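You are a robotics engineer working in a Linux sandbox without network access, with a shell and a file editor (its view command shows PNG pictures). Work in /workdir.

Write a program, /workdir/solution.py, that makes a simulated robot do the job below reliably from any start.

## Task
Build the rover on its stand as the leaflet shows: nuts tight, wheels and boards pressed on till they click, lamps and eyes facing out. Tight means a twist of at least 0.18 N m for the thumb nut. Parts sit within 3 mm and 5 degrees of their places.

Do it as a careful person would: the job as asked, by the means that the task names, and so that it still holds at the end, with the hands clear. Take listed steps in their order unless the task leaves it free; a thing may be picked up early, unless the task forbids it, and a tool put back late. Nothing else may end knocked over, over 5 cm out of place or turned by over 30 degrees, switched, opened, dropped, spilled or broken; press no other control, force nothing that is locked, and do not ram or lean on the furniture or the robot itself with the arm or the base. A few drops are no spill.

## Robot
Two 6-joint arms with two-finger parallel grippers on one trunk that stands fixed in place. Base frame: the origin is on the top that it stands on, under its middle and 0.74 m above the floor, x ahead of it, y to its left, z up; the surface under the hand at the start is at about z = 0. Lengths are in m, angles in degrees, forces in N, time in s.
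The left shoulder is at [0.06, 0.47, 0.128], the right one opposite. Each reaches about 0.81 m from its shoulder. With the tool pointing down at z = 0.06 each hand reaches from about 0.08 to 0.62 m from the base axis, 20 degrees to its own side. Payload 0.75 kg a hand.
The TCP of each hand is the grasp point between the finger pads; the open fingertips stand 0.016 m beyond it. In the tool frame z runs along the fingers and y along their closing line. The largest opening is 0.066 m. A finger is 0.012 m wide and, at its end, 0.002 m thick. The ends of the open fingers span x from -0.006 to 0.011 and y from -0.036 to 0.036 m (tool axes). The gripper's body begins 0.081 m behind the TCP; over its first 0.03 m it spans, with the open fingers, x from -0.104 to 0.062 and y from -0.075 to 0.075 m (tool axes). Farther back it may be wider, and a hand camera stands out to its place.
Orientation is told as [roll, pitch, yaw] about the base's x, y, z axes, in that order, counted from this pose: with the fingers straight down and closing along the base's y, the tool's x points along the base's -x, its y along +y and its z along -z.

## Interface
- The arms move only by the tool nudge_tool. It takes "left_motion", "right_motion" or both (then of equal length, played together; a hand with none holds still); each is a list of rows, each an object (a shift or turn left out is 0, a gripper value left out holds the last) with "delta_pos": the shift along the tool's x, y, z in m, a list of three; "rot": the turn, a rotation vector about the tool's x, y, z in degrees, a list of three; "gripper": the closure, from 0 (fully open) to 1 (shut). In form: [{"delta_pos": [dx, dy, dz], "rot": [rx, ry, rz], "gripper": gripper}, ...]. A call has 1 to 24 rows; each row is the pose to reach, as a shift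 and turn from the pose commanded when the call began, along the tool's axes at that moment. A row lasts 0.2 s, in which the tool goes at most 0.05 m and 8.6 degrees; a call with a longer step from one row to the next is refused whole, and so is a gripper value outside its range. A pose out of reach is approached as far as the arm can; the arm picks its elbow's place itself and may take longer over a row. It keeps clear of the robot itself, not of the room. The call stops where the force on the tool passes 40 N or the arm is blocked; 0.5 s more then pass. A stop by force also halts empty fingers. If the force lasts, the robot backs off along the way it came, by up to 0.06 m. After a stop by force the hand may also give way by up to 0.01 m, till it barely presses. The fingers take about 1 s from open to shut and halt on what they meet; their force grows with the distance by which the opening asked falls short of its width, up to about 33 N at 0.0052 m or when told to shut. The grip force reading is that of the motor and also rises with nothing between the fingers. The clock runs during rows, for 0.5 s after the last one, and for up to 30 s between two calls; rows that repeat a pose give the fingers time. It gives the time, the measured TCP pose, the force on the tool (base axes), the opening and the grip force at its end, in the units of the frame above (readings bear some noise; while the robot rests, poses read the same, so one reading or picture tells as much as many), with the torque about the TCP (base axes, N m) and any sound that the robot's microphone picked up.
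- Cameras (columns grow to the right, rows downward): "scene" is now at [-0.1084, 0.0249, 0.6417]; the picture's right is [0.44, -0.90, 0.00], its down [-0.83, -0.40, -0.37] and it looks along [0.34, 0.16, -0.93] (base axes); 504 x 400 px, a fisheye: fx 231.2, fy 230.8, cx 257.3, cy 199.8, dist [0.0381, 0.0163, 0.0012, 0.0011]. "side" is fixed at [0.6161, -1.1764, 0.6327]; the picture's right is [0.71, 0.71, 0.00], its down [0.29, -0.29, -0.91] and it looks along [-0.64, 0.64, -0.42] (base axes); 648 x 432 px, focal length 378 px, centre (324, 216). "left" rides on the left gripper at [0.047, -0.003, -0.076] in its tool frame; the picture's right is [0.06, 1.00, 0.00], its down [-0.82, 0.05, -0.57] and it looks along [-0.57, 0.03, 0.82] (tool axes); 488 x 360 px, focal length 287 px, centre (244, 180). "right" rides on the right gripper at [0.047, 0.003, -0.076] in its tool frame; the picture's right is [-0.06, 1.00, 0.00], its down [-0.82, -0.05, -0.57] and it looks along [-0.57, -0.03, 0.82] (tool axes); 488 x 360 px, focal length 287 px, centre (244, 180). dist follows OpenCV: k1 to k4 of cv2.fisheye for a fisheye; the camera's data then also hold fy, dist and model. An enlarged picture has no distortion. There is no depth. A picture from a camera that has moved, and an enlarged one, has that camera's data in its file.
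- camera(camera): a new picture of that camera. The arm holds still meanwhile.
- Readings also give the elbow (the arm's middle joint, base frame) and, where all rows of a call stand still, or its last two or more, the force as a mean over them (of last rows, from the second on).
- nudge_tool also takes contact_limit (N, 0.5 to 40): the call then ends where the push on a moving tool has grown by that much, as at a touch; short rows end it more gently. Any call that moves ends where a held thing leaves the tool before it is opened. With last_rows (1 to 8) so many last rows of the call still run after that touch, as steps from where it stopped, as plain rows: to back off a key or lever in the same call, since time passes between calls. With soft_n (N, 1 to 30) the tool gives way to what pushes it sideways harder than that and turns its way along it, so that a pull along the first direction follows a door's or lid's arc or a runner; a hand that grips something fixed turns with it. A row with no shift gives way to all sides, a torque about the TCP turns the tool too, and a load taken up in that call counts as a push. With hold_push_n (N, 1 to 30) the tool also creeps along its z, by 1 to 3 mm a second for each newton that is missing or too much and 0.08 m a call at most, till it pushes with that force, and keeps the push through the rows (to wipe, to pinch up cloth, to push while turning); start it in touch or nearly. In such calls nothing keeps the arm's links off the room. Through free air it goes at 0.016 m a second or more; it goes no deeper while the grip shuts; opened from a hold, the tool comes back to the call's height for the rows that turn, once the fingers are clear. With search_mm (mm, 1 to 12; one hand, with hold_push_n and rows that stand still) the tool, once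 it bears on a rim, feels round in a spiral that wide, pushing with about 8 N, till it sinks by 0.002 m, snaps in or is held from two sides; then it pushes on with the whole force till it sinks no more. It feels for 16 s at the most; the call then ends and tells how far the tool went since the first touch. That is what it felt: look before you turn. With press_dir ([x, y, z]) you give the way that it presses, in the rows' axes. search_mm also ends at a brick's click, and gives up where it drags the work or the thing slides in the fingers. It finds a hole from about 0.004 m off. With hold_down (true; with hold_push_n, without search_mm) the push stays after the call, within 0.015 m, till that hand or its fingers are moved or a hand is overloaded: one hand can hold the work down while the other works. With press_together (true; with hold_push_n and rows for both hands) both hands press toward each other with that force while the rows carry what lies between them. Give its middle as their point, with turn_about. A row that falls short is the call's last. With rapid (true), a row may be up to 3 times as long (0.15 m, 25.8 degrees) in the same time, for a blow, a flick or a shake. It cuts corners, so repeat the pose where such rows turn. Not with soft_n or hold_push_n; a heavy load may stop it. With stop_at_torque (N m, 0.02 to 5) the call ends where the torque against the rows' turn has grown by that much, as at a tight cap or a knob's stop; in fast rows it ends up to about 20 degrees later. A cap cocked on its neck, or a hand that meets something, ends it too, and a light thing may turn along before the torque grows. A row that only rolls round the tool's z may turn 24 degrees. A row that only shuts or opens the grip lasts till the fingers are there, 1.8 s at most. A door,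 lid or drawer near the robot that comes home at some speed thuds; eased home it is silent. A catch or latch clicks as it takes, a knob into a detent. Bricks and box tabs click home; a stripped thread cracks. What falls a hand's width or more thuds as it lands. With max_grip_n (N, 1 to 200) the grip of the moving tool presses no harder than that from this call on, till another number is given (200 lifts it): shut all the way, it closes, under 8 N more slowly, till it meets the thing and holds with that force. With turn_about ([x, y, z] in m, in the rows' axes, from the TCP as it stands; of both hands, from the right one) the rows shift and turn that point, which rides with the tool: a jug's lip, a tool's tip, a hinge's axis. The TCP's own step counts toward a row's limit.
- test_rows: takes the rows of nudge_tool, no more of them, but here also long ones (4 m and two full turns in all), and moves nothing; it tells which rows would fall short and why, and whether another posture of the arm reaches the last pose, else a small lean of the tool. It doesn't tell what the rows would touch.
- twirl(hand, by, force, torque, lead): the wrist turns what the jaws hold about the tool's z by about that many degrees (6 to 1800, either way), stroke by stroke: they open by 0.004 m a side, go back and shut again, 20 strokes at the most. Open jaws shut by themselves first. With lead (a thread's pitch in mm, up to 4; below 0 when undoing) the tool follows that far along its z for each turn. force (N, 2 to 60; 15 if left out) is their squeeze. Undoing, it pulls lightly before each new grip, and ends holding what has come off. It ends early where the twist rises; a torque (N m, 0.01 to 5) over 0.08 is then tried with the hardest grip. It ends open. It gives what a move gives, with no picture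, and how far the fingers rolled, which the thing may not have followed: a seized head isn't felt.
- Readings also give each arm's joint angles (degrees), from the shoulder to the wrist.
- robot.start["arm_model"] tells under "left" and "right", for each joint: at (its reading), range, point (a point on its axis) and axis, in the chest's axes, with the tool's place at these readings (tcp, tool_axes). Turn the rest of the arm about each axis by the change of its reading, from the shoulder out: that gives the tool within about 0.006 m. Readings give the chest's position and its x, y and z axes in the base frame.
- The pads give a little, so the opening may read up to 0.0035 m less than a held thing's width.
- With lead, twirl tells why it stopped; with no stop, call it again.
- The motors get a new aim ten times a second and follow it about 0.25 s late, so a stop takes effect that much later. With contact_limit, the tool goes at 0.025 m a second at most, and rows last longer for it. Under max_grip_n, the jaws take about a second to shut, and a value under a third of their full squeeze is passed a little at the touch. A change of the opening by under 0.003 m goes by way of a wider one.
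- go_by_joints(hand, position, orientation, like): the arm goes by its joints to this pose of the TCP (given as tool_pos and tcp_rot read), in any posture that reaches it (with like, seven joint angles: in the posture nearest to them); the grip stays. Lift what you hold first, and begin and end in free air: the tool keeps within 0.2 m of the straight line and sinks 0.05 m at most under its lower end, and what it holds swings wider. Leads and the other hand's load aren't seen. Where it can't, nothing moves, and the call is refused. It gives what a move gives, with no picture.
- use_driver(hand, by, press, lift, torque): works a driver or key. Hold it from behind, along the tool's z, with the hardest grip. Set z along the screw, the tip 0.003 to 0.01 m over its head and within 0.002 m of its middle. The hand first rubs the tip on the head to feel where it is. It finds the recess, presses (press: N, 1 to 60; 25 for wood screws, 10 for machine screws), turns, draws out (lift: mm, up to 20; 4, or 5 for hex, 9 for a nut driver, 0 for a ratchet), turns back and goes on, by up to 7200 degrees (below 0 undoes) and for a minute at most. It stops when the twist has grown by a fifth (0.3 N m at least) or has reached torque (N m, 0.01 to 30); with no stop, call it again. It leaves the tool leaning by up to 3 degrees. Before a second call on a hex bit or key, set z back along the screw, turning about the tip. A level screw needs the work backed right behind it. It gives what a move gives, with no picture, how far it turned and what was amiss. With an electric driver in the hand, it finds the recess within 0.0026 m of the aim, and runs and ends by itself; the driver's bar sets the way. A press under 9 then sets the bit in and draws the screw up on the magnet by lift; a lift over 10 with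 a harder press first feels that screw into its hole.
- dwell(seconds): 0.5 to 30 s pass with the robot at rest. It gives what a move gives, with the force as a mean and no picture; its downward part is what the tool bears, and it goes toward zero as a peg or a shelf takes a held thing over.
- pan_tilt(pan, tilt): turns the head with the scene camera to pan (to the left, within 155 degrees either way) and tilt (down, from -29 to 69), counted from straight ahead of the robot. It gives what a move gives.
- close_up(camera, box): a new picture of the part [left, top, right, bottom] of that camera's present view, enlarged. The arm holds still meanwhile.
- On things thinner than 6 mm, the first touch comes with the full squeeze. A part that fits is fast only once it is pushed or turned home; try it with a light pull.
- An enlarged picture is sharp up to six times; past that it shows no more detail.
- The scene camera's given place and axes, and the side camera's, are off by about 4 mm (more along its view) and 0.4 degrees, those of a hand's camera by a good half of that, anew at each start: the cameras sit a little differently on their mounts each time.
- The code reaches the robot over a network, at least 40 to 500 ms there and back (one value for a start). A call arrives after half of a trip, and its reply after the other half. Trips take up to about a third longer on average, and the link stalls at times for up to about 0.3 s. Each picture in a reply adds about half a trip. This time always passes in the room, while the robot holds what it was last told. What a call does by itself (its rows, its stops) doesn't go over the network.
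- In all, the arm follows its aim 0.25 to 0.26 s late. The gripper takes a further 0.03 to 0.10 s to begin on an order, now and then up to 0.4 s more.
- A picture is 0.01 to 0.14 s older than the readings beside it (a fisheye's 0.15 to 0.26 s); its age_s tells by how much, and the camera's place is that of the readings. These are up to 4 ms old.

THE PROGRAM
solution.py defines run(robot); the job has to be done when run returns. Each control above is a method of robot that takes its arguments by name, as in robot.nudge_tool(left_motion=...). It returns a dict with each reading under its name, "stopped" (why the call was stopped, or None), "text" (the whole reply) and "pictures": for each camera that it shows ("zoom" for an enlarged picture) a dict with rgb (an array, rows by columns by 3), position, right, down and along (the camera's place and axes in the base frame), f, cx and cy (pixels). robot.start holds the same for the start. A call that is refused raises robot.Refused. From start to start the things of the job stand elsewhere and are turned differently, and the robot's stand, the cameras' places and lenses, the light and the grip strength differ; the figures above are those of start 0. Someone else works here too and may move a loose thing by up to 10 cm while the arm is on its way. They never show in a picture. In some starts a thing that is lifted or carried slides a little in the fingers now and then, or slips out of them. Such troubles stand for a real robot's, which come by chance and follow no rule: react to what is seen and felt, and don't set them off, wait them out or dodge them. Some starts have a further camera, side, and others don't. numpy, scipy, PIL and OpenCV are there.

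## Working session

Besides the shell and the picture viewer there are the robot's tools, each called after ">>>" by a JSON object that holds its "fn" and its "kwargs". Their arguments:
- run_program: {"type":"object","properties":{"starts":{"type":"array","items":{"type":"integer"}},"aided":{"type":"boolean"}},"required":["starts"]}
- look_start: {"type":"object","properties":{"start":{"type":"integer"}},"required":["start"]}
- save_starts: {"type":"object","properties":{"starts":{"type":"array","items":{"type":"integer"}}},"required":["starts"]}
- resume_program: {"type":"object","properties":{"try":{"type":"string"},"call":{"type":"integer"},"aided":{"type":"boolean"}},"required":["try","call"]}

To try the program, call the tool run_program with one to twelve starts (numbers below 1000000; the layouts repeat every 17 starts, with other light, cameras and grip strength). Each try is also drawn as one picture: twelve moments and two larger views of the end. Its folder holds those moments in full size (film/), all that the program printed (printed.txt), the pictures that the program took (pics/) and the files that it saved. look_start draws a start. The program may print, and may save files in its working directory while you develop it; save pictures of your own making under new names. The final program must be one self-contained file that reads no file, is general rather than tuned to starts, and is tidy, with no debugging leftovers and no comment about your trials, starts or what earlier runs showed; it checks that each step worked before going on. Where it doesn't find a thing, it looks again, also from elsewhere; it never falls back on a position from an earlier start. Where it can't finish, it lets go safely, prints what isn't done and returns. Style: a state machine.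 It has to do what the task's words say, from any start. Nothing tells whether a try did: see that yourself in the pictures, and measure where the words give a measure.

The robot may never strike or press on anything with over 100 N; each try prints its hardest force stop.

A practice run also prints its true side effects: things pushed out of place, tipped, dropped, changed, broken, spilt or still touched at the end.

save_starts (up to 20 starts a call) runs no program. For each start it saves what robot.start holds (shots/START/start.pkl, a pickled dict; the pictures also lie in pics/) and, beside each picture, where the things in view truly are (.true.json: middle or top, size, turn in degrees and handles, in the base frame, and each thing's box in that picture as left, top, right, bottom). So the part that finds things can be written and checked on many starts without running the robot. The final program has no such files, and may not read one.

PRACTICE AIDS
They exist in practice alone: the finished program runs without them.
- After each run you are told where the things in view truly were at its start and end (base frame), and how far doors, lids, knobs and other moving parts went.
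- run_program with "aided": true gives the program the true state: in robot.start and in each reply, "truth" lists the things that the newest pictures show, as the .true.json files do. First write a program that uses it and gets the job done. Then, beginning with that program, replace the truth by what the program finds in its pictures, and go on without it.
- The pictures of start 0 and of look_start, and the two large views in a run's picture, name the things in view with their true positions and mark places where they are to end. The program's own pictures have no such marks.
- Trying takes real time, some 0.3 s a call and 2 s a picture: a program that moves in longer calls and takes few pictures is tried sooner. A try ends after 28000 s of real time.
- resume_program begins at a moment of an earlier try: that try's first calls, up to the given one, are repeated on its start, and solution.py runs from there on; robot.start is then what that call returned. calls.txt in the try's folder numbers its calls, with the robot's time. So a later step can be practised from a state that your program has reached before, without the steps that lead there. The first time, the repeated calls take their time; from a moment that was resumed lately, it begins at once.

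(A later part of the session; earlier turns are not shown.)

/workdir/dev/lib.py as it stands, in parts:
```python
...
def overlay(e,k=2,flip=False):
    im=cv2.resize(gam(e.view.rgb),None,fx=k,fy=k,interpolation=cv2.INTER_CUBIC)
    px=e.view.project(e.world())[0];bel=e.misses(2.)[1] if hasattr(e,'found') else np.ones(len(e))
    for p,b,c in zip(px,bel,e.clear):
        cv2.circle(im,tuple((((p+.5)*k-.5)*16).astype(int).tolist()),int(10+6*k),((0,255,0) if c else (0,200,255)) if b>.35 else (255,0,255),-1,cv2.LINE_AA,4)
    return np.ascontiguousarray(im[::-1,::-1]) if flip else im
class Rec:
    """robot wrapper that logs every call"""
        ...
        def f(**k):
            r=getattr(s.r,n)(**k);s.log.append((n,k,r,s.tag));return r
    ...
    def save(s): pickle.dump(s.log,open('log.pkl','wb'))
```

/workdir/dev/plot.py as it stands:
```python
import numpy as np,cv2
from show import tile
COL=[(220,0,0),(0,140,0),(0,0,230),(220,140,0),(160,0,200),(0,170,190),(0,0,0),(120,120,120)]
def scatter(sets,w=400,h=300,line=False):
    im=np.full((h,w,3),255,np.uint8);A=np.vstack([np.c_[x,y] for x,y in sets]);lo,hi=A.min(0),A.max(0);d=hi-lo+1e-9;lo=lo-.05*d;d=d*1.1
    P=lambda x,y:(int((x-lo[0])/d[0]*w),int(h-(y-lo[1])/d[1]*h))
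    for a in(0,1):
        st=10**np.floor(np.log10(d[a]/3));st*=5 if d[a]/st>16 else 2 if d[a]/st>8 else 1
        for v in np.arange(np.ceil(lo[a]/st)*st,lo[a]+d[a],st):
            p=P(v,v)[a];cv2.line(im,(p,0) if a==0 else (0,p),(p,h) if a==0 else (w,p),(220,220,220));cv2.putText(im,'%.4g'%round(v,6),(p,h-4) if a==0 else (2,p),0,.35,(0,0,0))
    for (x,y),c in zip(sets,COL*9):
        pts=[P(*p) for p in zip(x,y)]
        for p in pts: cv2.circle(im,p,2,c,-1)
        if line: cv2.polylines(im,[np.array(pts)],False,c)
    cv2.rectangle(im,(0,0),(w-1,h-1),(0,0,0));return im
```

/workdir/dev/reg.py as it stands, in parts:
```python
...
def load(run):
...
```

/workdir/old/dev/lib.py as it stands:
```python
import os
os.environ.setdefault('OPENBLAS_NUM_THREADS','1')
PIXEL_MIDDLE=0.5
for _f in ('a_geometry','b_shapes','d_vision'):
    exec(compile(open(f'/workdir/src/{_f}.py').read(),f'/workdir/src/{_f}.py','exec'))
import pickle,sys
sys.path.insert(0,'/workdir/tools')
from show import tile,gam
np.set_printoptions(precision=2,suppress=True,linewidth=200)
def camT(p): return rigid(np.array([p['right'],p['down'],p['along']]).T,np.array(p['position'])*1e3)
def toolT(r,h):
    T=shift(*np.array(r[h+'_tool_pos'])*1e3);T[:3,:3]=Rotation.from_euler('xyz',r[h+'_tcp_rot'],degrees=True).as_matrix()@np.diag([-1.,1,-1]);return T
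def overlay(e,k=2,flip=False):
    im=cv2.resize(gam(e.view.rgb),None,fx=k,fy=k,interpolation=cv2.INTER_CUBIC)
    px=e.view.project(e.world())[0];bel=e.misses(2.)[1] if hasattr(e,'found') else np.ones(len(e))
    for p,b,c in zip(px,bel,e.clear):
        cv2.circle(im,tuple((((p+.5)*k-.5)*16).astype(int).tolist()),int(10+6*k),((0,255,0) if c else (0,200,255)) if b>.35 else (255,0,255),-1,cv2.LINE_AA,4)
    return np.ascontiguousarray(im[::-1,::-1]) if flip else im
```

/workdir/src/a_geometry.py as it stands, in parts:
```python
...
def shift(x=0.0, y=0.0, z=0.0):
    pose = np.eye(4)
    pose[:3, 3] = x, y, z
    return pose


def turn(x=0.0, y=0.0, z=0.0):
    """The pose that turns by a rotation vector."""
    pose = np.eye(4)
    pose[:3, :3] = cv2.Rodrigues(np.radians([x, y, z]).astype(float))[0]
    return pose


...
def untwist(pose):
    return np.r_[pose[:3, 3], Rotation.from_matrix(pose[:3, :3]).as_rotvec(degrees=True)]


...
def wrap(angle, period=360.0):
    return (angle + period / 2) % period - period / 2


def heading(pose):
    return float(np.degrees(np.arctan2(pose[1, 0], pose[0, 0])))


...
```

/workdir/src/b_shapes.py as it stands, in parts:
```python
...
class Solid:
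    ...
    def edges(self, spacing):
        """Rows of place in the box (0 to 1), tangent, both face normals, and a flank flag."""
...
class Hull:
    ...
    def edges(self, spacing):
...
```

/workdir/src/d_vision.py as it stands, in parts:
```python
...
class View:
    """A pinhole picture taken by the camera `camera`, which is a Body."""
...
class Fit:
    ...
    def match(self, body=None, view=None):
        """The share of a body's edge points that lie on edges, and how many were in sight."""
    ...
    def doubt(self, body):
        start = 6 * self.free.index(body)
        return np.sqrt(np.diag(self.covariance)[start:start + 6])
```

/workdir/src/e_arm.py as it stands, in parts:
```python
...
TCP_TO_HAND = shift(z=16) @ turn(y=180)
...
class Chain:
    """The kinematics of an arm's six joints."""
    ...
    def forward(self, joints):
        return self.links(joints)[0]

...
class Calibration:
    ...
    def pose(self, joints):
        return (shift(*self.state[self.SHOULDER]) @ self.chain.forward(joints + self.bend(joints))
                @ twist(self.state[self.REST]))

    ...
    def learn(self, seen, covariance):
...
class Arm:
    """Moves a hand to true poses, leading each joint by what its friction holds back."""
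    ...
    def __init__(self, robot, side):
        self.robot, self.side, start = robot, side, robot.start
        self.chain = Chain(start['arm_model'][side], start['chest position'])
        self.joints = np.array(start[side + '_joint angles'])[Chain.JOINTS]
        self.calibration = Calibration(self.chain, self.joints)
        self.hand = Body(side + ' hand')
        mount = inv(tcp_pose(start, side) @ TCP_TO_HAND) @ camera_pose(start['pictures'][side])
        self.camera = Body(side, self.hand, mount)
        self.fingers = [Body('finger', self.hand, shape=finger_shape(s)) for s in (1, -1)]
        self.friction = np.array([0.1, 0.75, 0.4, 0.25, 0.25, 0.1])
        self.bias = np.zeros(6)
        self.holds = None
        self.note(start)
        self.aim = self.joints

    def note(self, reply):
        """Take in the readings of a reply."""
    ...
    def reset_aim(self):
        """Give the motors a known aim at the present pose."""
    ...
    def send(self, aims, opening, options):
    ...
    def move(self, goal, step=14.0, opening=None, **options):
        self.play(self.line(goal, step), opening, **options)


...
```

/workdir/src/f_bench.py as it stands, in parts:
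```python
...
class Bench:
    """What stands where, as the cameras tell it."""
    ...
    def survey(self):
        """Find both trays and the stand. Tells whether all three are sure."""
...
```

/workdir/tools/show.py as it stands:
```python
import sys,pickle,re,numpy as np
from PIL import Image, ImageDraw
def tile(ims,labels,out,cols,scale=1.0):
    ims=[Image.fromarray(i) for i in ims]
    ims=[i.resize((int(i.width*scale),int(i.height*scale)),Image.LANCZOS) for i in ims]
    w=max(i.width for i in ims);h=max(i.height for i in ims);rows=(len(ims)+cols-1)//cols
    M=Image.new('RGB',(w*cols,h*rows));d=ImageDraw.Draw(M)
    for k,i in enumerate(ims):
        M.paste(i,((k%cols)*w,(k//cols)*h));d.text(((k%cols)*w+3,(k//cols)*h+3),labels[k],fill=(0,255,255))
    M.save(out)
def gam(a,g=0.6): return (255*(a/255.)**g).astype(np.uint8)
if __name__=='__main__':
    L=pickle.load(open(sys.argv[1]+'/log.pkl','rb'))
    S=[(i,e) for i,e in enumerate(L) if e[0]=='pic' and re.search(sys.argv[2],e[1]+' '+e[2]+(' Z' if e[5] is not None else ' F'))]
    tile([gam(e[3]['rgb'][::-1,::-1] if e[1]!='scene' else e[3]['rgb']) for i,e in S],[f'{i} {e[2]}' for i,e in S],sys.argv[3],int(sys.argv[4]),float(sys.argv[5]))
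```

View /workdir/tmp/a.png

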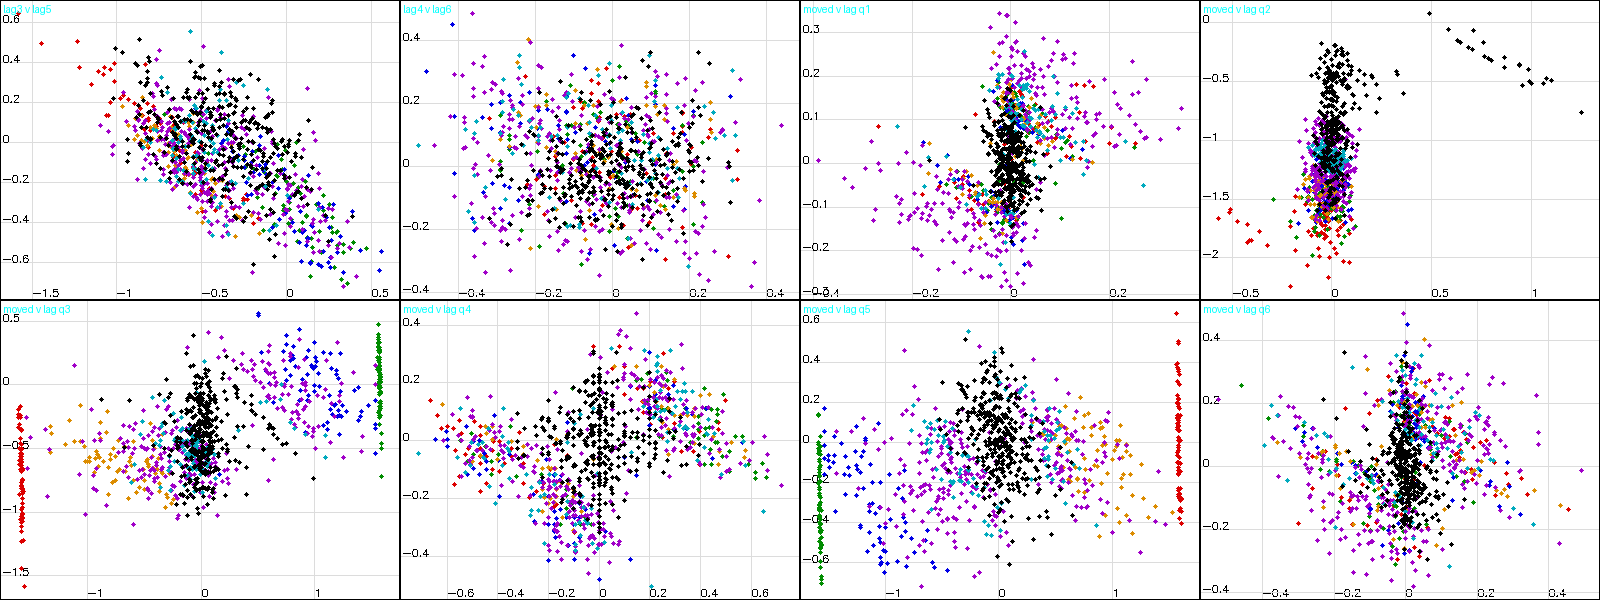

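```bash
cd /workdir/dev; cat > an3.py <<'E'
from lib import *
from plot import *
O={s:pickle.load(open(f'/workdir/runs/008_start{s}/out.pkl','rb')) for s in range(12)}
h='right'
for tags in(('hold',),('fine','same','slow','up3')):
    A=[];F=[]
    for s in O:
        X=[o for o in O[s] if o[0]==h and o[1] in tags]
        a=np.array([o[4]-o[5] for o in X]);f=np.array([np.r_[o[7].get(h+'_mean force',o[7][h+'_ft_force']),o[7][h+'_wrist_torque']] for o in X])
        A.append(a-a.mean(0));F.append(f-f.mean(0))
        if tags[0]=='hold': print(s,a.mean(0),f.mean(0))
    A,F=np.vstack(A),np.vstack(F);M=np.linalg.lstsq(A,F,rcond=None)[0];print(M.T,'res',(F-A@M).std(0),'of',F.std(0))
for t in('up','down','slow','up3'):
    print(t,[np.array([(o[4]-o[5])[2] for o in O[s] if o[0]==h and o[1]==t]) for s in range(8)])
E
python3 an3.py | sed 's/array//g'
```

```text
0 [-0.01 -0.91 -0.48 -0.    0.09 -0.1 ] [0.07 0.07 0.17 0.04 0.02 0.01]
1 [ 0.09 -1.06 -0.4  -0.04  0.04  0.17] [ 0.35  1.69 -0.11  0.04  0.01 -0.  ]
2 [-0.   -0.67 -0.43  0.01  0.   -0.11] [-0.08 -0.42  0.29 -0.02  0.    0.01]
3 [ 0.07 -0.74 -0.63 -0.04  0.18 -0.03] [ 0.3   1.21  0.58 -0.07  0.04  0.01]
4 [-0.07 -0.97 -0.39 -0.12  0.07 -0.08] [-0.18 -0.37 -0.26  0.01  0.02  0.  ]
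5 [ 0.01 -1.03 -0.27 -0.1  -0.03 -0.14] [ 0.43  1.7   0.33 -0.04  0.05  0.  ]
6 [ 0.04 -0.98 -0.34 -0.11 -0.08  0.03] [-0.01  0.21 -0.19 -0.01  0.02 -0.01]
7 [ 0.01 -0.8  -0.48  0.03  0.09 -0.01] [ 0.08 -0.    0.17  0.02  0.02 -0.  ]
8 [-0.   -0.95 -0.48  0.03  0.02 -0.08] [-0.11 -0.59 -0.46  0.03  0.02  0.01]
9 [ 0.05 -0.96 -0.45 -0.07  0.1   0.04] [ 0.18  0.82  0.25 -0.    0.02 -0.01]
10 [ 0.01 -0.87 -0.61 -0.05  0.12 -0.04] [-0.03  0.02 -0.41  0.04  0.02  0.  ]
11 [ 0.   -0.66 -0.65  0.04  0.1  -0.04] [-0.08 -0.53  0.19 -0.02  0.03 -0.  ]
[[ -2.06  -1.43   2.03  -1.87   3.95   1.72]
 [-11.11  -6.48   9.21  -9.19  17.21   5.93]
 [ -4.68   1.52   4.74  -2.97   5.61   3.6 ]
 [  0.59  -0.02   0.08   0.25  -0.07  -0.53]
 [ -0.7   -0.01   0.    -0.41  -0.02   0.26]
 [  0.11   0.    -0.     0.06  -0.     0.02]] res [0.77 3.09 1.19 0.16 0.07 0.02] of [1.08 4.61 1.84 0.17 0.09 0.02]
[[ 1.77 -2.27  3.5   0.21  3.61 -0.06]
 [ 3.13 -9.65 14.46  0.12 14.29 -0.31]
 [ 1.45  0.55  7.34 -0.08  4.69 -0.55]
 [-0.16  0.02 -0.25 -0.06  0.08  0.07]
 [-0.03 -0.02  0.08 -0.19  0.04  0.  ]
 [ 0.01  0.01 -0.01  0.05 -0.01  0.05]] res [0.99 3.72 1.62 0.17 0.07 0.02] of [1.36 5.41 2.35 0.19 0.08 0.03]
up [([-1.04, -0.67, -1.02]), ([-0.5 , -0.54, -0.36]), ([-1.44, -0.66, -0.5 ]), ([-0.86, -0.84, -1.58]), ([-0.56, -0.5 , -1.22]), ([-0.31, -0.59, -0.82]), ([-0.79, -0.66, -0.63]), ([-0.25, -0.54, -0.75])]
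down [([ 0.3 , -0.19,  0.33]), ([-0.72, -0.14, -0.38]), ([0.22, 0.17, 0.06]), ([0.3 , 0.13, 0.12]), ([ 0.25, -0.5 , -0.31]), ([-0.46, -0.06, -0.2 ]), ([ 0.02,  0.12, -0.01]), ([-0.05, -0.06, -0.19])]
slow [([-0.16, -0.12,  0.26]), ([-0.7 , -0.09,  0.01]), ([ 0.27, -0.05, -0.21]), ([0.43, 0.09, 0.14]), ([ 0.05, -0.14,  0.1 ]), ([-0.37, -0.2 ,  0.26]), ([-0.16,  0.15, -0.01]), ([-0.05, -0.25, -0.29])]
up3 [([-0.57, -0.85, -0.7 ]), ([-0.93, -0.59, -0.97]), ([-0.21, -0.75, -0.49]), ([-0.44, -0.38, -0.48]), ([-0.64, -0.53, -0.57]), ([-0.86, -0.44, -0.44]), ([-0.65, -0.78, -0.42]), ([-0.8 , -0.44, -0.6 ])]
```

```bash
cd /workdir; sed -i 's/self.friction = np.array(.*/self.friction = np.array([0.1, 0.75, 0.35, 0.12, 0.15, 0.1])/; s/self.bias = np.zeros(6)/self.bias = np.array([0, -0.9, -0.4, 0, 0, 0])/' src/e_arm.py
cat > solution.py <<'E'
import sys; sys.path.insert(0,'/workdir/dev')
from lib import *
def run(robot):
    R=Rec(robot);out=[];t0=time.time()
    try:
        a=Arm(R,'right');a.reset_aim();T=shift(170,0,180);a.move(T,15);q=a.aim.copy();e3=np.array([0,0,1,0,0,0.])
        def log(tag): out.append((tag,a.aim,a.joints,a.reply))
        def gbj(aim):
            tcp=a.chain.forward(aim)@inv(TCP_TO_HAND)@turn(y=180);a.aim=aim
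            a.note(R.go_by_joints(hand='right',position=(tcp[:3,3]/1e3).tolist(),orientation=Rotation.from_matrix(tcp[:3,:3]).as_euler('xyz',degrees=True).tolist(),like=list(a.reply['right_joint angles'])))
        part=int(os.getcwd().split('start')[-1])%3
        if part==0:
            for i in range(20): a.note(R.dwell(seconds=.5));log('dwell')
            for i in range(20): a.send([a.aim],None,{});log('still')
            for i in range(20): a.send([a.aim+e3*.002*(-1)**i],None,{});log('tiny')
            for i in range(20): a.send([a.aim+e3*.05*(-1)**i],None,{});log('small')
            for i in range(12): a.send([a.aim]*8,None,{});log('still8')
        d=np.array([1,1,1,1,-1,1.])
        if part==1:
            for i in range(45): a.send([a.aim-d*.06],None,{});log('ramp')
            for i in range(25): a.send([a.aim-d*.4],None,{});log('ramp.4')
            for i in range(20): a.send([a.aim+d*.4*min(1,k/3) for k in range(1,8)],None,{});log('ramp.4 long')
        if part==2:
            for i in range(30): gbj(a.aim-d*.1);log('gbj')
            for i in range(20): gbj(a.aim-d*.4);log('gbj.4')
            for i in range(20): a.send([a.aim+d*.4],None,{'contact_limit':35});log('contact')
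            for i in range(15): a.send([a.aim-d*.4],None,{'rapid':True});log('rapid')
    finally:
        R.save();pickle.dump(out,open('out.pkl','wb'));print('real',time.time()-t0,'sim',a.reply['clock'])
E
cat > dev/an4.py <<'E'
from lib import *
from plot import *
O=sum((pickle.load(open(f,'rb')) for f in sorted(glob.glob('/workdir/runs/009_start*/out.pkl'))),[]);ims=[];lab=[]
for t in dict.fromkeys(o[0] for o in O):
    X=[o for o in O if o[0]==t];L=np.array([o[1]-o[2] for o in X]);F=np.array([o[3]['right_ft_force'] for o in X]);c=np.array([o[3]['clock'] for o in X])
    ims.append(scatter([(c,L[:,j]) for j in range(6)]+[(c,F[:,1]/20)],line=True));lab.append(t)
tile(ims,lab,'/workdir/tmp/a.png',4)
E
```

```text
(no output)
```

>>> {"fn": "run_program", "kwargs": {"starts": [0,1,2], "aided": true}}

```text
start 0: the program ran to its end; ended at 116 s after 95 calls; force stops 0; side effects: none; picture: runs/009_start0/film.png
truly, at the start (base frame, m): build stand middle [0.198, -0.036, 0.02], turned -124.0 degrees; rover chassis middle [0.183, 0.283, 0.04], turned -98.0 degrees; battery pack middle [0.044, 0.32, 0.019], turned -98.0 degrees; rover deck middle [0.167, 0.181, 0.019], turned -98.0 degrees; range finder middle [0.074, -0.323, 0.018], turned -92.0 degrees; drive motor middle [0.234, -0.275, 0.015], turned -2.0 degrees; deck spacer middle [0.009, 0.246, 0.021], turned -98.0 degrees; light bar middle [0.03, -0.221, 0.013], turned 178.0 degrees; drive motor middle [0.236, -0.213, 0.015], turned -2.0 degrees; deck spacer middle [0.002, 0.195, 0.021], turned -98.0 degrees; light bar middle [0.027, -0.311, 0.013], turned 178.0 degrees; drive wheel middle [0.141, -0.341, 0.034], turned -2.0 degrees; drive wheel middle [0.231, -0.345,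 0.034], turned -2.0 degrees; thumb nut middle [0.057, 0.239, 0.011], turned -98.0 degrees; thumb nut middle [0.049, 0.188, 0.011], turned -98.0 degrees; computer module middle [0.148, -0.201, 0.012], turned -92.0 degrees
truly, at the end (base frame, m): build stand middle [0.198, -0.036, 0.02], turned -124.0 degrees; rover chassis middle [0.183, 0.283, 0.04], turned -98.0 degrees; battery pack middle [0.044, 0.32, 0.019], turned -98.0 degrees; rover deck middle [0.167, 0.181, 0.019], turned -98.0 degrees; range finder middle [0.074, -0.323, 0.018], turned -92.0 degrees; drive motor middle [0.234, -0.275, 0.015], turned -2.0 degrees; deck spacer middle [0.009, 0.246, 0.021], turned -98.0 degrees; light bar middle [0.03, -0.221, 0.013], turned 178.0 degrees; drive motor middle [0.236, -0.213, 0.015], turned -2.0 degrees; deck spacer middle [0.002, 0.195, 0.021], turned -98.0 degrees; light bar middle [0.027, -0.311, 0.013], turned 178.0 degrees; drive wheel middle [0.141, -0.341, 0.034], turned -2.0 degrees; drive wheel middle [0.231, -0.345, 0.034], turned -2.0 degrees; thumb nut middle [0.057, 0.239, 0.011], turned -98.0 degrees; thumb nut middle [0.049, 0.188, 0.011], turned -98.0 degrees; computer module middle [0.148, -0.201, 0.012], turned -92.0 degrees
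real 103.56813549995422 sim 115.6

start 1: the program ran to its end; ended at 105 s after 93 calls; force stops 0; side effects: none; picture: runs/009_start1/film.png
truly, at the start (base frame, m): build stand middle [0.176, -0.01, 0.02], turned -86.0 degrees; rover chassis middle [0.186, 0.279, 0.04], turned -99.0 degrees; battery pack middle [0.047, 0.317, 0.019], turned -99.0 degrees; rover deck middle [0.168, 0.177, 0.019], turned -99.0 degrees; range finder middle [0.077, -0.324, 0.018], turned -81.0 degrees; drive motor middle [0.226, -0.247, 0.015], turned 9.0 degrees; deck spacer middle [0.011, 0.244, 0.021], turned -99.0 degrees; light bar middle [0.015, -0.232, 0.013], turned -171.0 degrees; drive motor middle [0.216, -0.186, 0.015], turned 9.0 degrees; deck spacer middle [0.003, 0.192, 0.021], turned -99.0 degrees; light bar middle [0.029, -0.321, 0.013], turned -171.0 degrees; drive wheel middle [0.147, -0.33, 0.034], turned 9.0 degrees; drive wheel middle [0.236, -0.316, 0.034], turned 9.0 degrees; thumb nut middle [0.059, 0.236, 0.011], turned -99.0 degrees; thumb nut middle [0.051, 0.185, 0.011], turned -99.0 degrees; computer module middle [0.128, -0.19, 0.012], turned -81.0 degrees
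truly, at the end (base frame, m): build stand middle [0.176, -0.01, 0.02], turned -86.0 degrees; rover chassis middle [0.186, 0.279, 0.04], turned -99.0 degrees; battery pack middle [0.047, 0.317, 0.019], turned -99.0 degrees; rover deck middle [0.168, 0.177, 0.019], turned -99.0 degrees; range finder middle [0.077, -0.324, 0.018], turned -81.0 degrees; drive motor middle [0.226, -0.247, 0.015], turned 9.0 degrees; deck spacer middle [0.011, 0.244, 0.021], turned -99.0 degrees; light bar middle [0.015, -0.232, 0.013], turned -171.0 degrees; drive motor middle [0.216, -0.186, 0.015], turned 9.0 degrees; deck spacer middle [0.003, 0.192, 0.021], turned -99.0 degrees; light bar middle [0.029, -0.321, 0.013], turned -171.0 degrees; drive wheel middle [0.147, -0.33, 0.034], turned 9.0 degrees; drive wheel middle [0.236, -0.316, 0.034], turned 9.0 degrees; thumb nut middle [0.059, 0.236, 0.011], turned -99.0 degrees; thumb nut middle [0.051, 0.185, 0.011], turned -99.0 degrees; computer module middle [0.128, -0.19, 0.012], turned -81.0 degrees
real 96.80896139144897 sim 104.8

start 2: the program ran to its end; ended at 106 s after 88 calls; force stops 0; side effects: none; picture: runs/009_start2/film.png
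truly, at the start (base frame, m): build stand middle [0.192, 0.02, 0.02], turned -79.0 degrees; rover chassis middle [0.194, 0.277, 0.04], turned -86.0 degrees; battery pack middle [0.05, 0.285, 0.019], turned -86.0 degrees; rover deck middle [0.199, 0.174, 0.019], turned -86.0 degrees; range finder middle [0.075, -0.316, 0.018], turned -93.0 degrees; drive motor middle [0.235, -0.271, 0.015], turned -3.0 degrees; deck spacer middle [0.031, 0.205, 0.021], turned -86.0 degrees; light bar middle [0.032, -0.214, 0.013], turned 177.0 degrees; drive motor middle [0.238, -0.209, 0.015], turned -3.0 degrees; deck spacer middle [0.034, 0.153, 0.021], turned -86.0 degrees; light bar middle [0.028, -0.304, 0.013], turned 177.0 degrees; drive wheel middle [0.142, -0.336, 0.034], turned -3.0 degrees; drive wheel middle [0.232, -0.34, 0.034], turned -3.0 degrees; thumb nut middle [0.079, 0.209, 0.011], turned -86.0 degrees; thumb nut middle [0.082, 0.157, 0.011], turned -86.0 degrees; computer module middle [0.151, -0.195, 0.012], turned -93.0 degrees
truly, at the end (base frame, m): build stand middle [0.192, 0.02, 0.02], turned -79.0 degrees; rover chassis middle [0.194, 0.277, 0.04], turned -86.0 degrees; battery pack middle [0.05, 0.285, 0.019], turned -86.0 degrees; rover deck middle [0.199, 0.174, 0.019], turned -86.0 degrees; range finder middle [0.075, -0.316, 0.018], turned -93.0 degrees; drive motor middle [0.235, -0.271, 0.015], turned -3.0 degrees; deck spacer middle [0.031, 0.205, 0.021], turned -86.0 degrees; light bar middle [0.032, -0.214, 0.013], turned 177.0 degrees; drive motor middle [0.238, -0.209, 0.015], turned -3.0 degrees; deck spacer middle [0.034, 0.153, 0.021], turned -86.0 degrees; light bar middle [0.028, -0.304, 0.013], turned 177.0 degrees; drive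 wheel middle [0.142, -0.336, 0.034], turned -3.0 degrees; drive wheel middle [0.232, -0.34, 0.034], turned -3.0 degrees; thumb nut middle [0.079, 0.209, 0.011], turned -86.0 degrees; thumb nut middle [0.082, 0.157, 0.011], turned -86.0 degrees; computer module middle [0.151, -0.195, 0.012], turned -93.0 degrees
real 96.858065366745 sim 106.0
```

```bash
cd /workdir/dev; python3 an4.py
```

```text
(no output)
```

View /workdir/tmp/a.png

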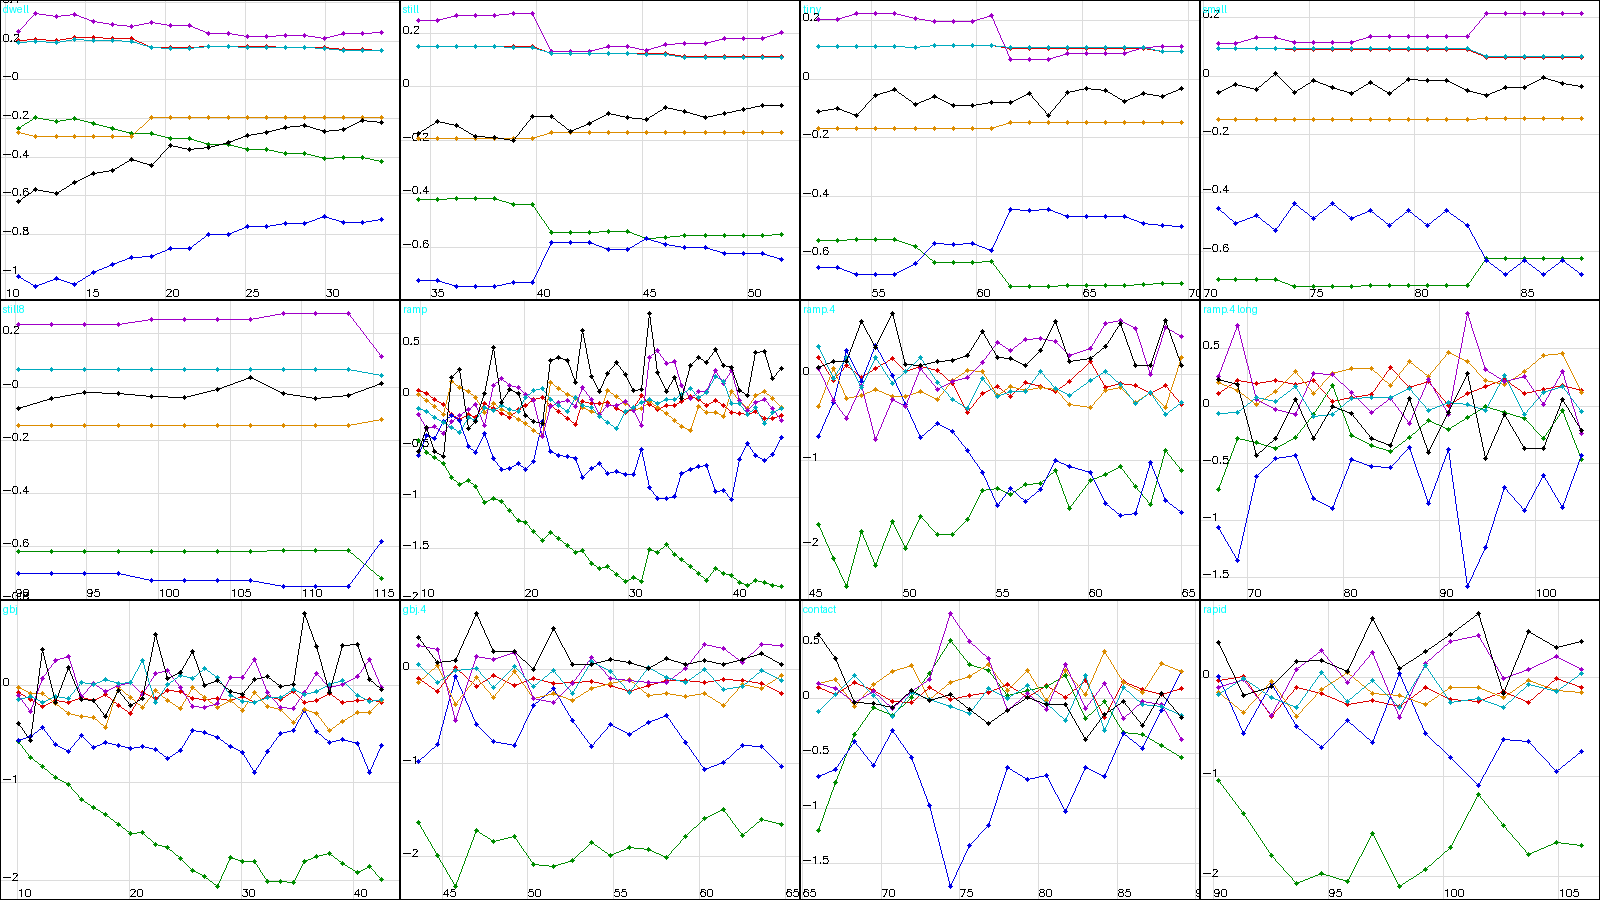

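```bash
cd /workdir/dev; cat > an4.py <<'E'
from lib import *
from plot import *
O=sum((pickle.load(open(f,'rb')) for f in sorted(glob.glob('/workdir/runs/009_start*/out.pkl'))),[]);ims=[];lab=[]
st=pickle.load(open('/workdir/runs/009_start1/log.pkl','rb'))[0][2];C=Chain(st['arm_model']['right'],st['chest position'])
for t in ('ramp','ramp.4','ramp.4 long','gbj.4'):
    X=[o for o in O if o[0]==t];Q=np.array([np.array(o[3]['right_joint angles'])[Chain.JOINTS] for o in X]);L=np.array([o[1] for o in X])-Q;c=np.array([o[3]['clock'] for o in X])
    ims.append(scatter([(c,L[:,j]) for j in range(6)],line=True));lab.append(t+' lag direct');print(t,Q[0],Q[-1])
    E=np.array([untwist(inv(C.forward(q))@C.forward(o[2])) for q,o in zip(Q,X)]);print(E.mean(0),E.std(0))
    ims.append(scatter([(c,E[:,j]) for j in range(6)],line=True));lab.append(t+' fk-read')
    E=np.array([untwist(inv(C.forward(o[1]))@C.forward(o[2])) for q,o in zip(Q,X)])
    ims.append(scatter([(c,E[:,j]) for j in range(6)],line=True));lab.append(t+' aim-read')
tile(ims,lab,'/workdir/tmp/a.png',3)
E
python3 an4.py
```

```text
ramp [76.8 25.1 58.7 -0.1 94.8 76.9] [74.4 24.  55.7 -2.7 97.6 74.2]
[ 0.04 -0.19  0.13 -0.   -0.01 -0.01] [0.26 0.18 0.34 0.05 0.03 0.06]
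ramp.4 [73.6 23.5 55.7 -2.9 97.6 73.4] [ 64.6  13.2  47.  -12.9 106.8  64.5]
[-0.04 -0.14  0.09 -0.02  0.01 -0.  ] [0.28 0.2  0.28 0.05 0.04 0.04]
ramp.4 long [ 64.5  13.2  47.  -12.6 106.5  64.7] [72.1 20.5 53.9 -4.8 99.5 72.2]
[-0.03 -0.18  0.14 -0.    0.01  0.01] [0.26 0.16 0.36 0.06 0.04 0.04]
gbj.4 [73.6 23.1 55.6 -3.3 97.7 73.4] [ 66.2  15.5  48.1 -11.  105.3  66. ]
[ 0.28 -0.16  0.07 -0.02 -0.02 -0.  ] [0.25 0.19 0.3  0.05 0.03 0.06]
```

View /workdir/tmp/a.png

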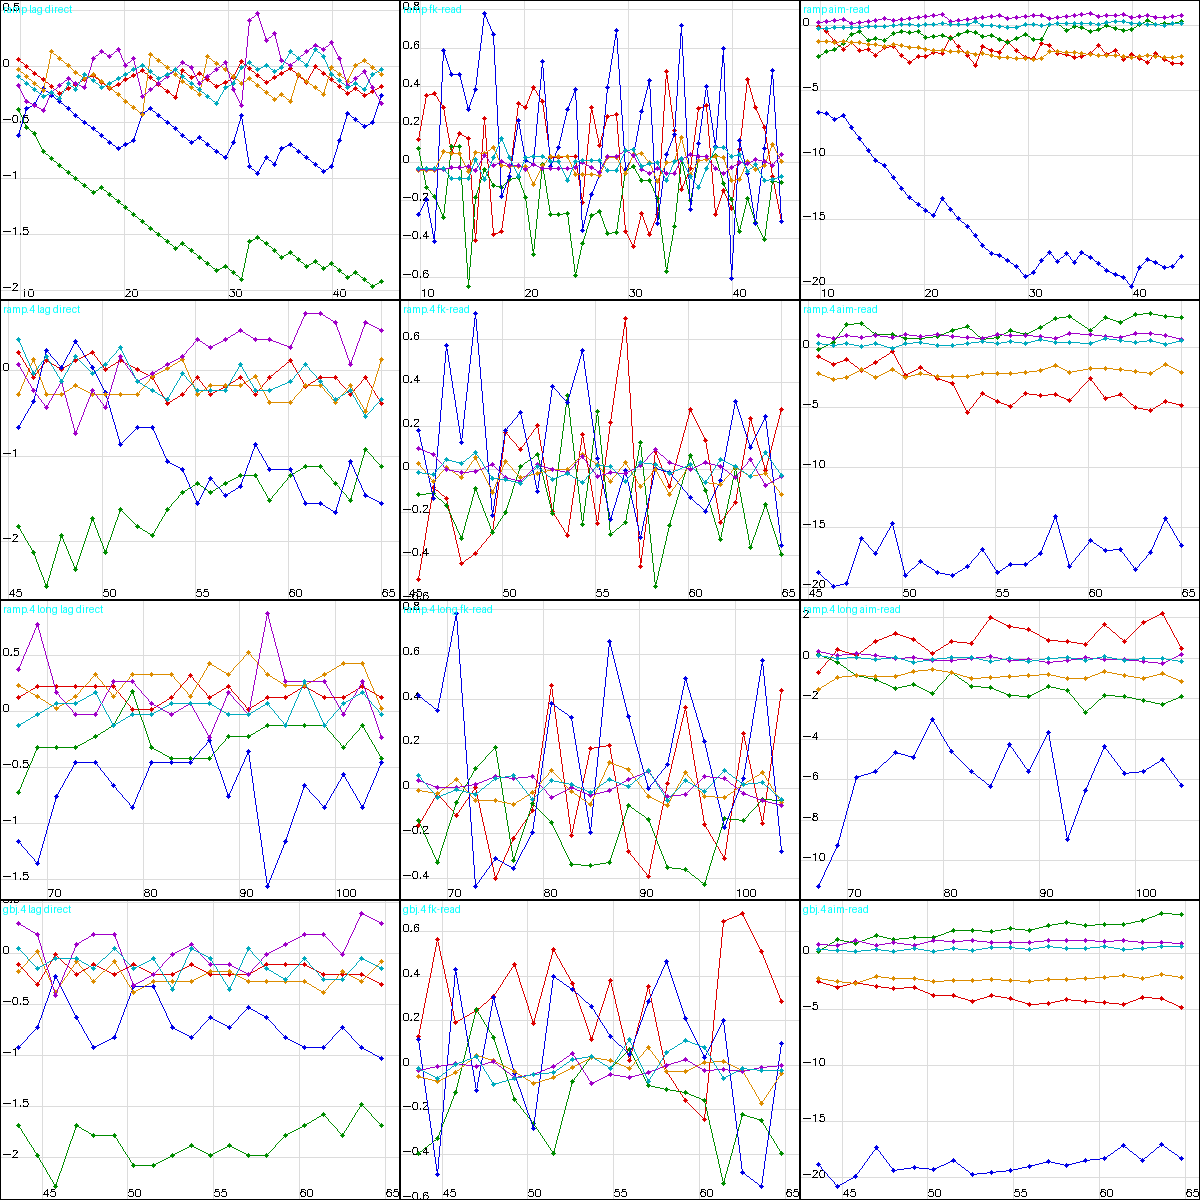

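```bash
cd /workdir
cd dev; cat > an5.py <<'E'
from lib import *
class Replay:
    def __init__(s,L): s.L=L;s.start=L[0][2];s.i=2
    def camera(s,**k): s.i+=1;return s.L[s.i-1][2]
    close_up=camera
ims=[];lab=[];M=[]
for st in range(12):
    L=pickle.load(open(f'/workdir/runs/008_start{st}/log.pkl','rb'));R=Replay(L);arms=[Arm(R,s) for s in('left','right')];B=Bench(R,arms)
    t=time.time();f=B.survey();T={t['name']:t for t in R.start['truth']}
    print(st,'%.1fs'%(time.time()-t),[np.r_[b.pose[:2,3]-np.array(T[n]['centre'][:2])*1e3,wrap(heading(b.pose)-T[n]['yaw']-90),f.match(b)[0]].round(1) for b,n in zip([*B.trays,B.stand],('rover chassis','computer module','build stand'))],np.array([f.match(p)[0] for p in B.parts.values()]).min().round(2))
    if st in(0,): ims+=[overlay(e,1) for e in f.edges];lab+=['']*3
    for a in arms:
        m0=a.camera.local;P=[]
        for n,k,r,tag in L:
            if 'clock' in r: last=r
            if n=='camera' and k['camera']==a.side: P.append((last,r['pictures'][a.side]))
        res=[]
        for r,p in P[:2]:
            a.note(r);a.camera.local=m0;g=Fit([View(p,a.camera)],a.fingers,a.fingers,{a.camera:[3,3,3,.2,.2,.2]},(14,8,4,3),slide=20);res.append(np.r_[(a.camera.local-m0)[:3,3],untwist(inv(m0)@a.camera.local)[3:],g.match()[0]])
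        print('   ',a.side,*res);M.append(res[1])
        if st==0 and a.side=='left': ims.append(overlay(g.edges[0],1,True));lab.append('')
        for r,p in (P[0],P[2]):
            a.note(r);h0=a.hand.pose;d=a.calibration.doubt();g=Fit([View(p,a.camera)],B.things,[B.table,*B.things,*a.fingers],{a.hand:d},(16,10,6,4),slide=45)
            print('        doubt',d.round(1),'got',untwist(inv(h0)@a.hand.pose).round(1),np.array(g.match()).round(2));a.calibration.learn(a.hand.pose,g.covariance*4)
            if st==0 and a.side=='left': ims.append(overlay(g.edges[0],1,True));lab.append('')
print(np.mean(M,0),np.std(M,0))
tile(ims,lab,'/workdir/tmp/a.png',3)
E
python3 an5.py | sed 's/array//g; s/  */ /g' > ../tmp/o.txt; grep -v '^ ' ../tmp/o.txt; head -22 ../tmp/o.txt; grep doubt ../tmp/o.txt | sed 's/.*\[//' | tr '\n' ' '
```

```text
0 3.7s [([ 4.9, -0.2, -0.2, 0.8]), ([ 3.9, -0.1, 0.1, 0.5]), ([ 4.3, -0.9, -0.6, 1. ])] 0.71
1 3.7s [([-2.4, -2.4, 0. , 0.8]), ([-5. , -1.6, -0.4, 0.7]), ([-3.3, -1.5, -0.7, 1. ])] 0.73
2 3.6s [([-4.8, 1.3, -0.1, 0.7]), ([-3.7, 0.6, 0.4, 0.5]), ([-4.2, 1.8, -0.4, 1. ])] 0.73
3 3.0s [([ 4.3, 1.4, -0.1, 0.7]), ([ 4.2, 2. , -0.2, 0.5]), ([ 3.9, 1.8, -0.2, 0.9])] 0.71
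4 3.0s [([-6.4, 0.7, 0.2, 0.8]), ([-7.7, 0.5, -0.6, 0.7]), ([-7. , 0.2, -0. , 1. ])] 0.71
5 2.9s [([-4.1, 3.3, -0.2, 0.7]), ([-2.2, 2.7, 0.3, 0.5]), ([-3.6, 2.9, 0.4, 1. ])] 0.68
6 3.8s [([-5.8, 0.5, 0.4, 0.7]), ([-3.5, 0.1, -0.1, 0.5]), ([-5.4, 0.5, -0.1, 1. ])] 0.74
7 3.1s [([-3.8, 0.7, 0.1, 0.7]), ([-2.8, 0.9, 0.6, 0.6]), ([-2.7, -0. , -0.3, 1. ])] 0.72
8 3.1s [([-4.9, 2. , 0.2, 0.8]), ([-0.2, 1.4, 0.6, 0.5]), ([-2.7, 2.4, 0.4, 1. ])] 0.69
9 3.2s [([-1.5, -0.2, 0.3, 0.7]), ([3.7, 0.4, 0.8, 0.5]), ([ 0.9, -0.1, 0.4, 1. ])] 0.71
10 3.5s [([-0.5, -2.9, -0.5, 0.7]), ([-4.2, -2.9, -0.2, 0.5]), ([-2.8, -2.4, -0.2, 1. ])] 0.71
11 3.5s [([ 4.7, -1.1, 0.2, 0.6]), ([ 3.1, -0.8, -0.5, 0.5]), ([ 3.7, -0.9, -0.2, 1. ])] 0.69
[ 4.58 0.1 -2.19 -0.11 0.01 0.02 0.83] [1.69 1.33 2.63 0.09 0.03 0.07 0.12]
0 3.7s [([ 4.9, -0.2, -0.2, 0.8]), ([ 3.9, -0.1, 0.1, 0.5]), ([ 4.3, -0.9, -0.6, 1. ])] 0.71
 left [ 0.98 2.85 0.31 -0.05 0.04 0.02 0.6 ] [ 1.86 2.96 1.44 0.03 -0.03 -0.08 0.98]
 doubt [16.6 18.4 18.8 4.3 2.7 3.6] got [ 4.1 -5.8 6.6 -0.9 -1.4 -0.2] [ 0.91 300.46]
 doubt [4. 1.7 7.1 0.7 0.4 0.4] got [-0.2 -2. 1.5 0.3 -0.1 0. ] [ 0.83 172.33]
 right [ 3.18 0.72 -3.18 -0.07 -0.03 0.06 0.66] [ 4.05 0.51 -2.8 0.02 0.05 0.12 0.89]
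 doubt [16.6 18.3 18.7 4.3 2.7 3.6] got [ 6.3 6.9 7.5 0.5 -2.5 0.6] [ 0.97 394.07]
 doubt [4. 1.7 7.2 0.8 0.4 0.4] got [ 0.7 0.1 3.7 0.5 -0. -0.1] [ 0.77 165.13]
1 3.7s [([-2.4, -2.4, 0. , 0.8]), ([-5. , -1.6, -0.4, 0.7]), ([-3.3, -1.5, -0.7, 1. ])] 0.73
 left [ 2.74 1.6 -0.15 -0.09 0.08 0.13 0.61] [ 3.74 1.79 0.31 -0.17 0.01 -0.02 0.87]
 doubt [16.6 18.4 18.8 4.3 2.7 3.6] got [-4.8 -0.2 8.3 -0.3 2.2 3.5] [ 0.9 310.26]
 doubt [4. 1.7 7. 0.7 0.4 0.4] got [-1.5 -0.8 1.2 0.1 -0.2 -0.1] [ 0.9 166.16]
 right [ 4.34 0.45 -4.95 -0.07 -0.01 -0.03 0.63] [ 4.33 0.31 -3.75 -0.12 0.02 0.08 0.86]
 doubt [16.6 18.4 18.8 4.3 2.7 3.6] got [-6.5 7.5 2.6 -1.2 -0.9 -0.5] [ 0.91 399.09]
 doubt [4.1 1.7 7.1 0.7 0.4 0.4] got [ 5.9 -1.3 7.5 1.4 -0.4 -0. ] [ 0.8 157.24]
2 3.6s [([-4.8, 1.3, -0.1, 0.7]), ([-3.7, 0.6, 0.4, 0.5]), ([-4.2, 1.8, -0.4, 1. ])] 0.73
 left [ 2.17 0.12 1.01 -0.03 -0.03 -0.07 0.64] [ 3.09 0.05 2.24 -0.1 0. -0.04 0.87]
 doubt [16.6 18.3 18.8 4.3 2.7 3.6] got [-3.4 0.9 7.1 -1.1 0.2 -0.8] [ 0.95 342.5 ]
 doubt [4. 1.7 7.1 0.7 0.4 0.4] got [ 0.5 -0.2 -0.4 0.1 -0.5 0. ] [ 0.87 172.15]
 right [ 1.22 -0.68 2.99 -0.07 -0.01 0. 0.67] [ 2.01 -0.77 2.13 -0.19 0.01 0.08 0.94]
 doubt [16.6 18.3 18.8 4.3 2.7 3.6] got [-2.4 3.3 10.8 1. -0. 2.2] [ 0.96 414.86]
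 doubt [4. 1.7 7.1 0.7 0.4 0.4] got [ 1.1 1.4 1.3 -0. -0.5 -0.2] [ 0.83 163.84]
3 3.0s [([ 4.3, 1.4, -0.1, 0.7]), ([ 4.2, 2. , -0.2, 0.5]), ([ 3.9, 1.8, -0.2, 0.9])] 0.71
 0.91 300.46]  0.83 172.33]  0.97 394.07]  0.77 165.13]  0.9 310.26]  0.9 166.16]  0.91 399.09]  0.8 157.24]  0.95 342.5 ]  0.87 172.15]  0.96 414.86]  0.83 163.84]  0.9 307.83]  0.75 124.35]  0.97 314.13]  0.8 117.84]  0.75 279.81]  0.87 145.87]  0.95 336.26]  0.81 148.35]  0.89 306.5 ]  0.79 202.99]  0.97 390.31]  0.86 176.63]  0.91 292.13]  0.91 128.95]  0.95 348.25]  0.82 134.94]  0.87 264.56]  0.78 128. ]  0.93 446.27]  0.67 142.58]  0.76 326.98]  0.87 171.46]  0.95 369.19]  0.79 163.03]  0.87 257.63]  0.87 149.2 ]  0.98 285.51]  0.85 156.95]  0.3 327.21]  0.46 137.58]  0.98 366.2 ]  0.82 124.55]  0.91 331.9 ]  0.85 121.47]  0.95 380. ]  0.76 154.27] 
```

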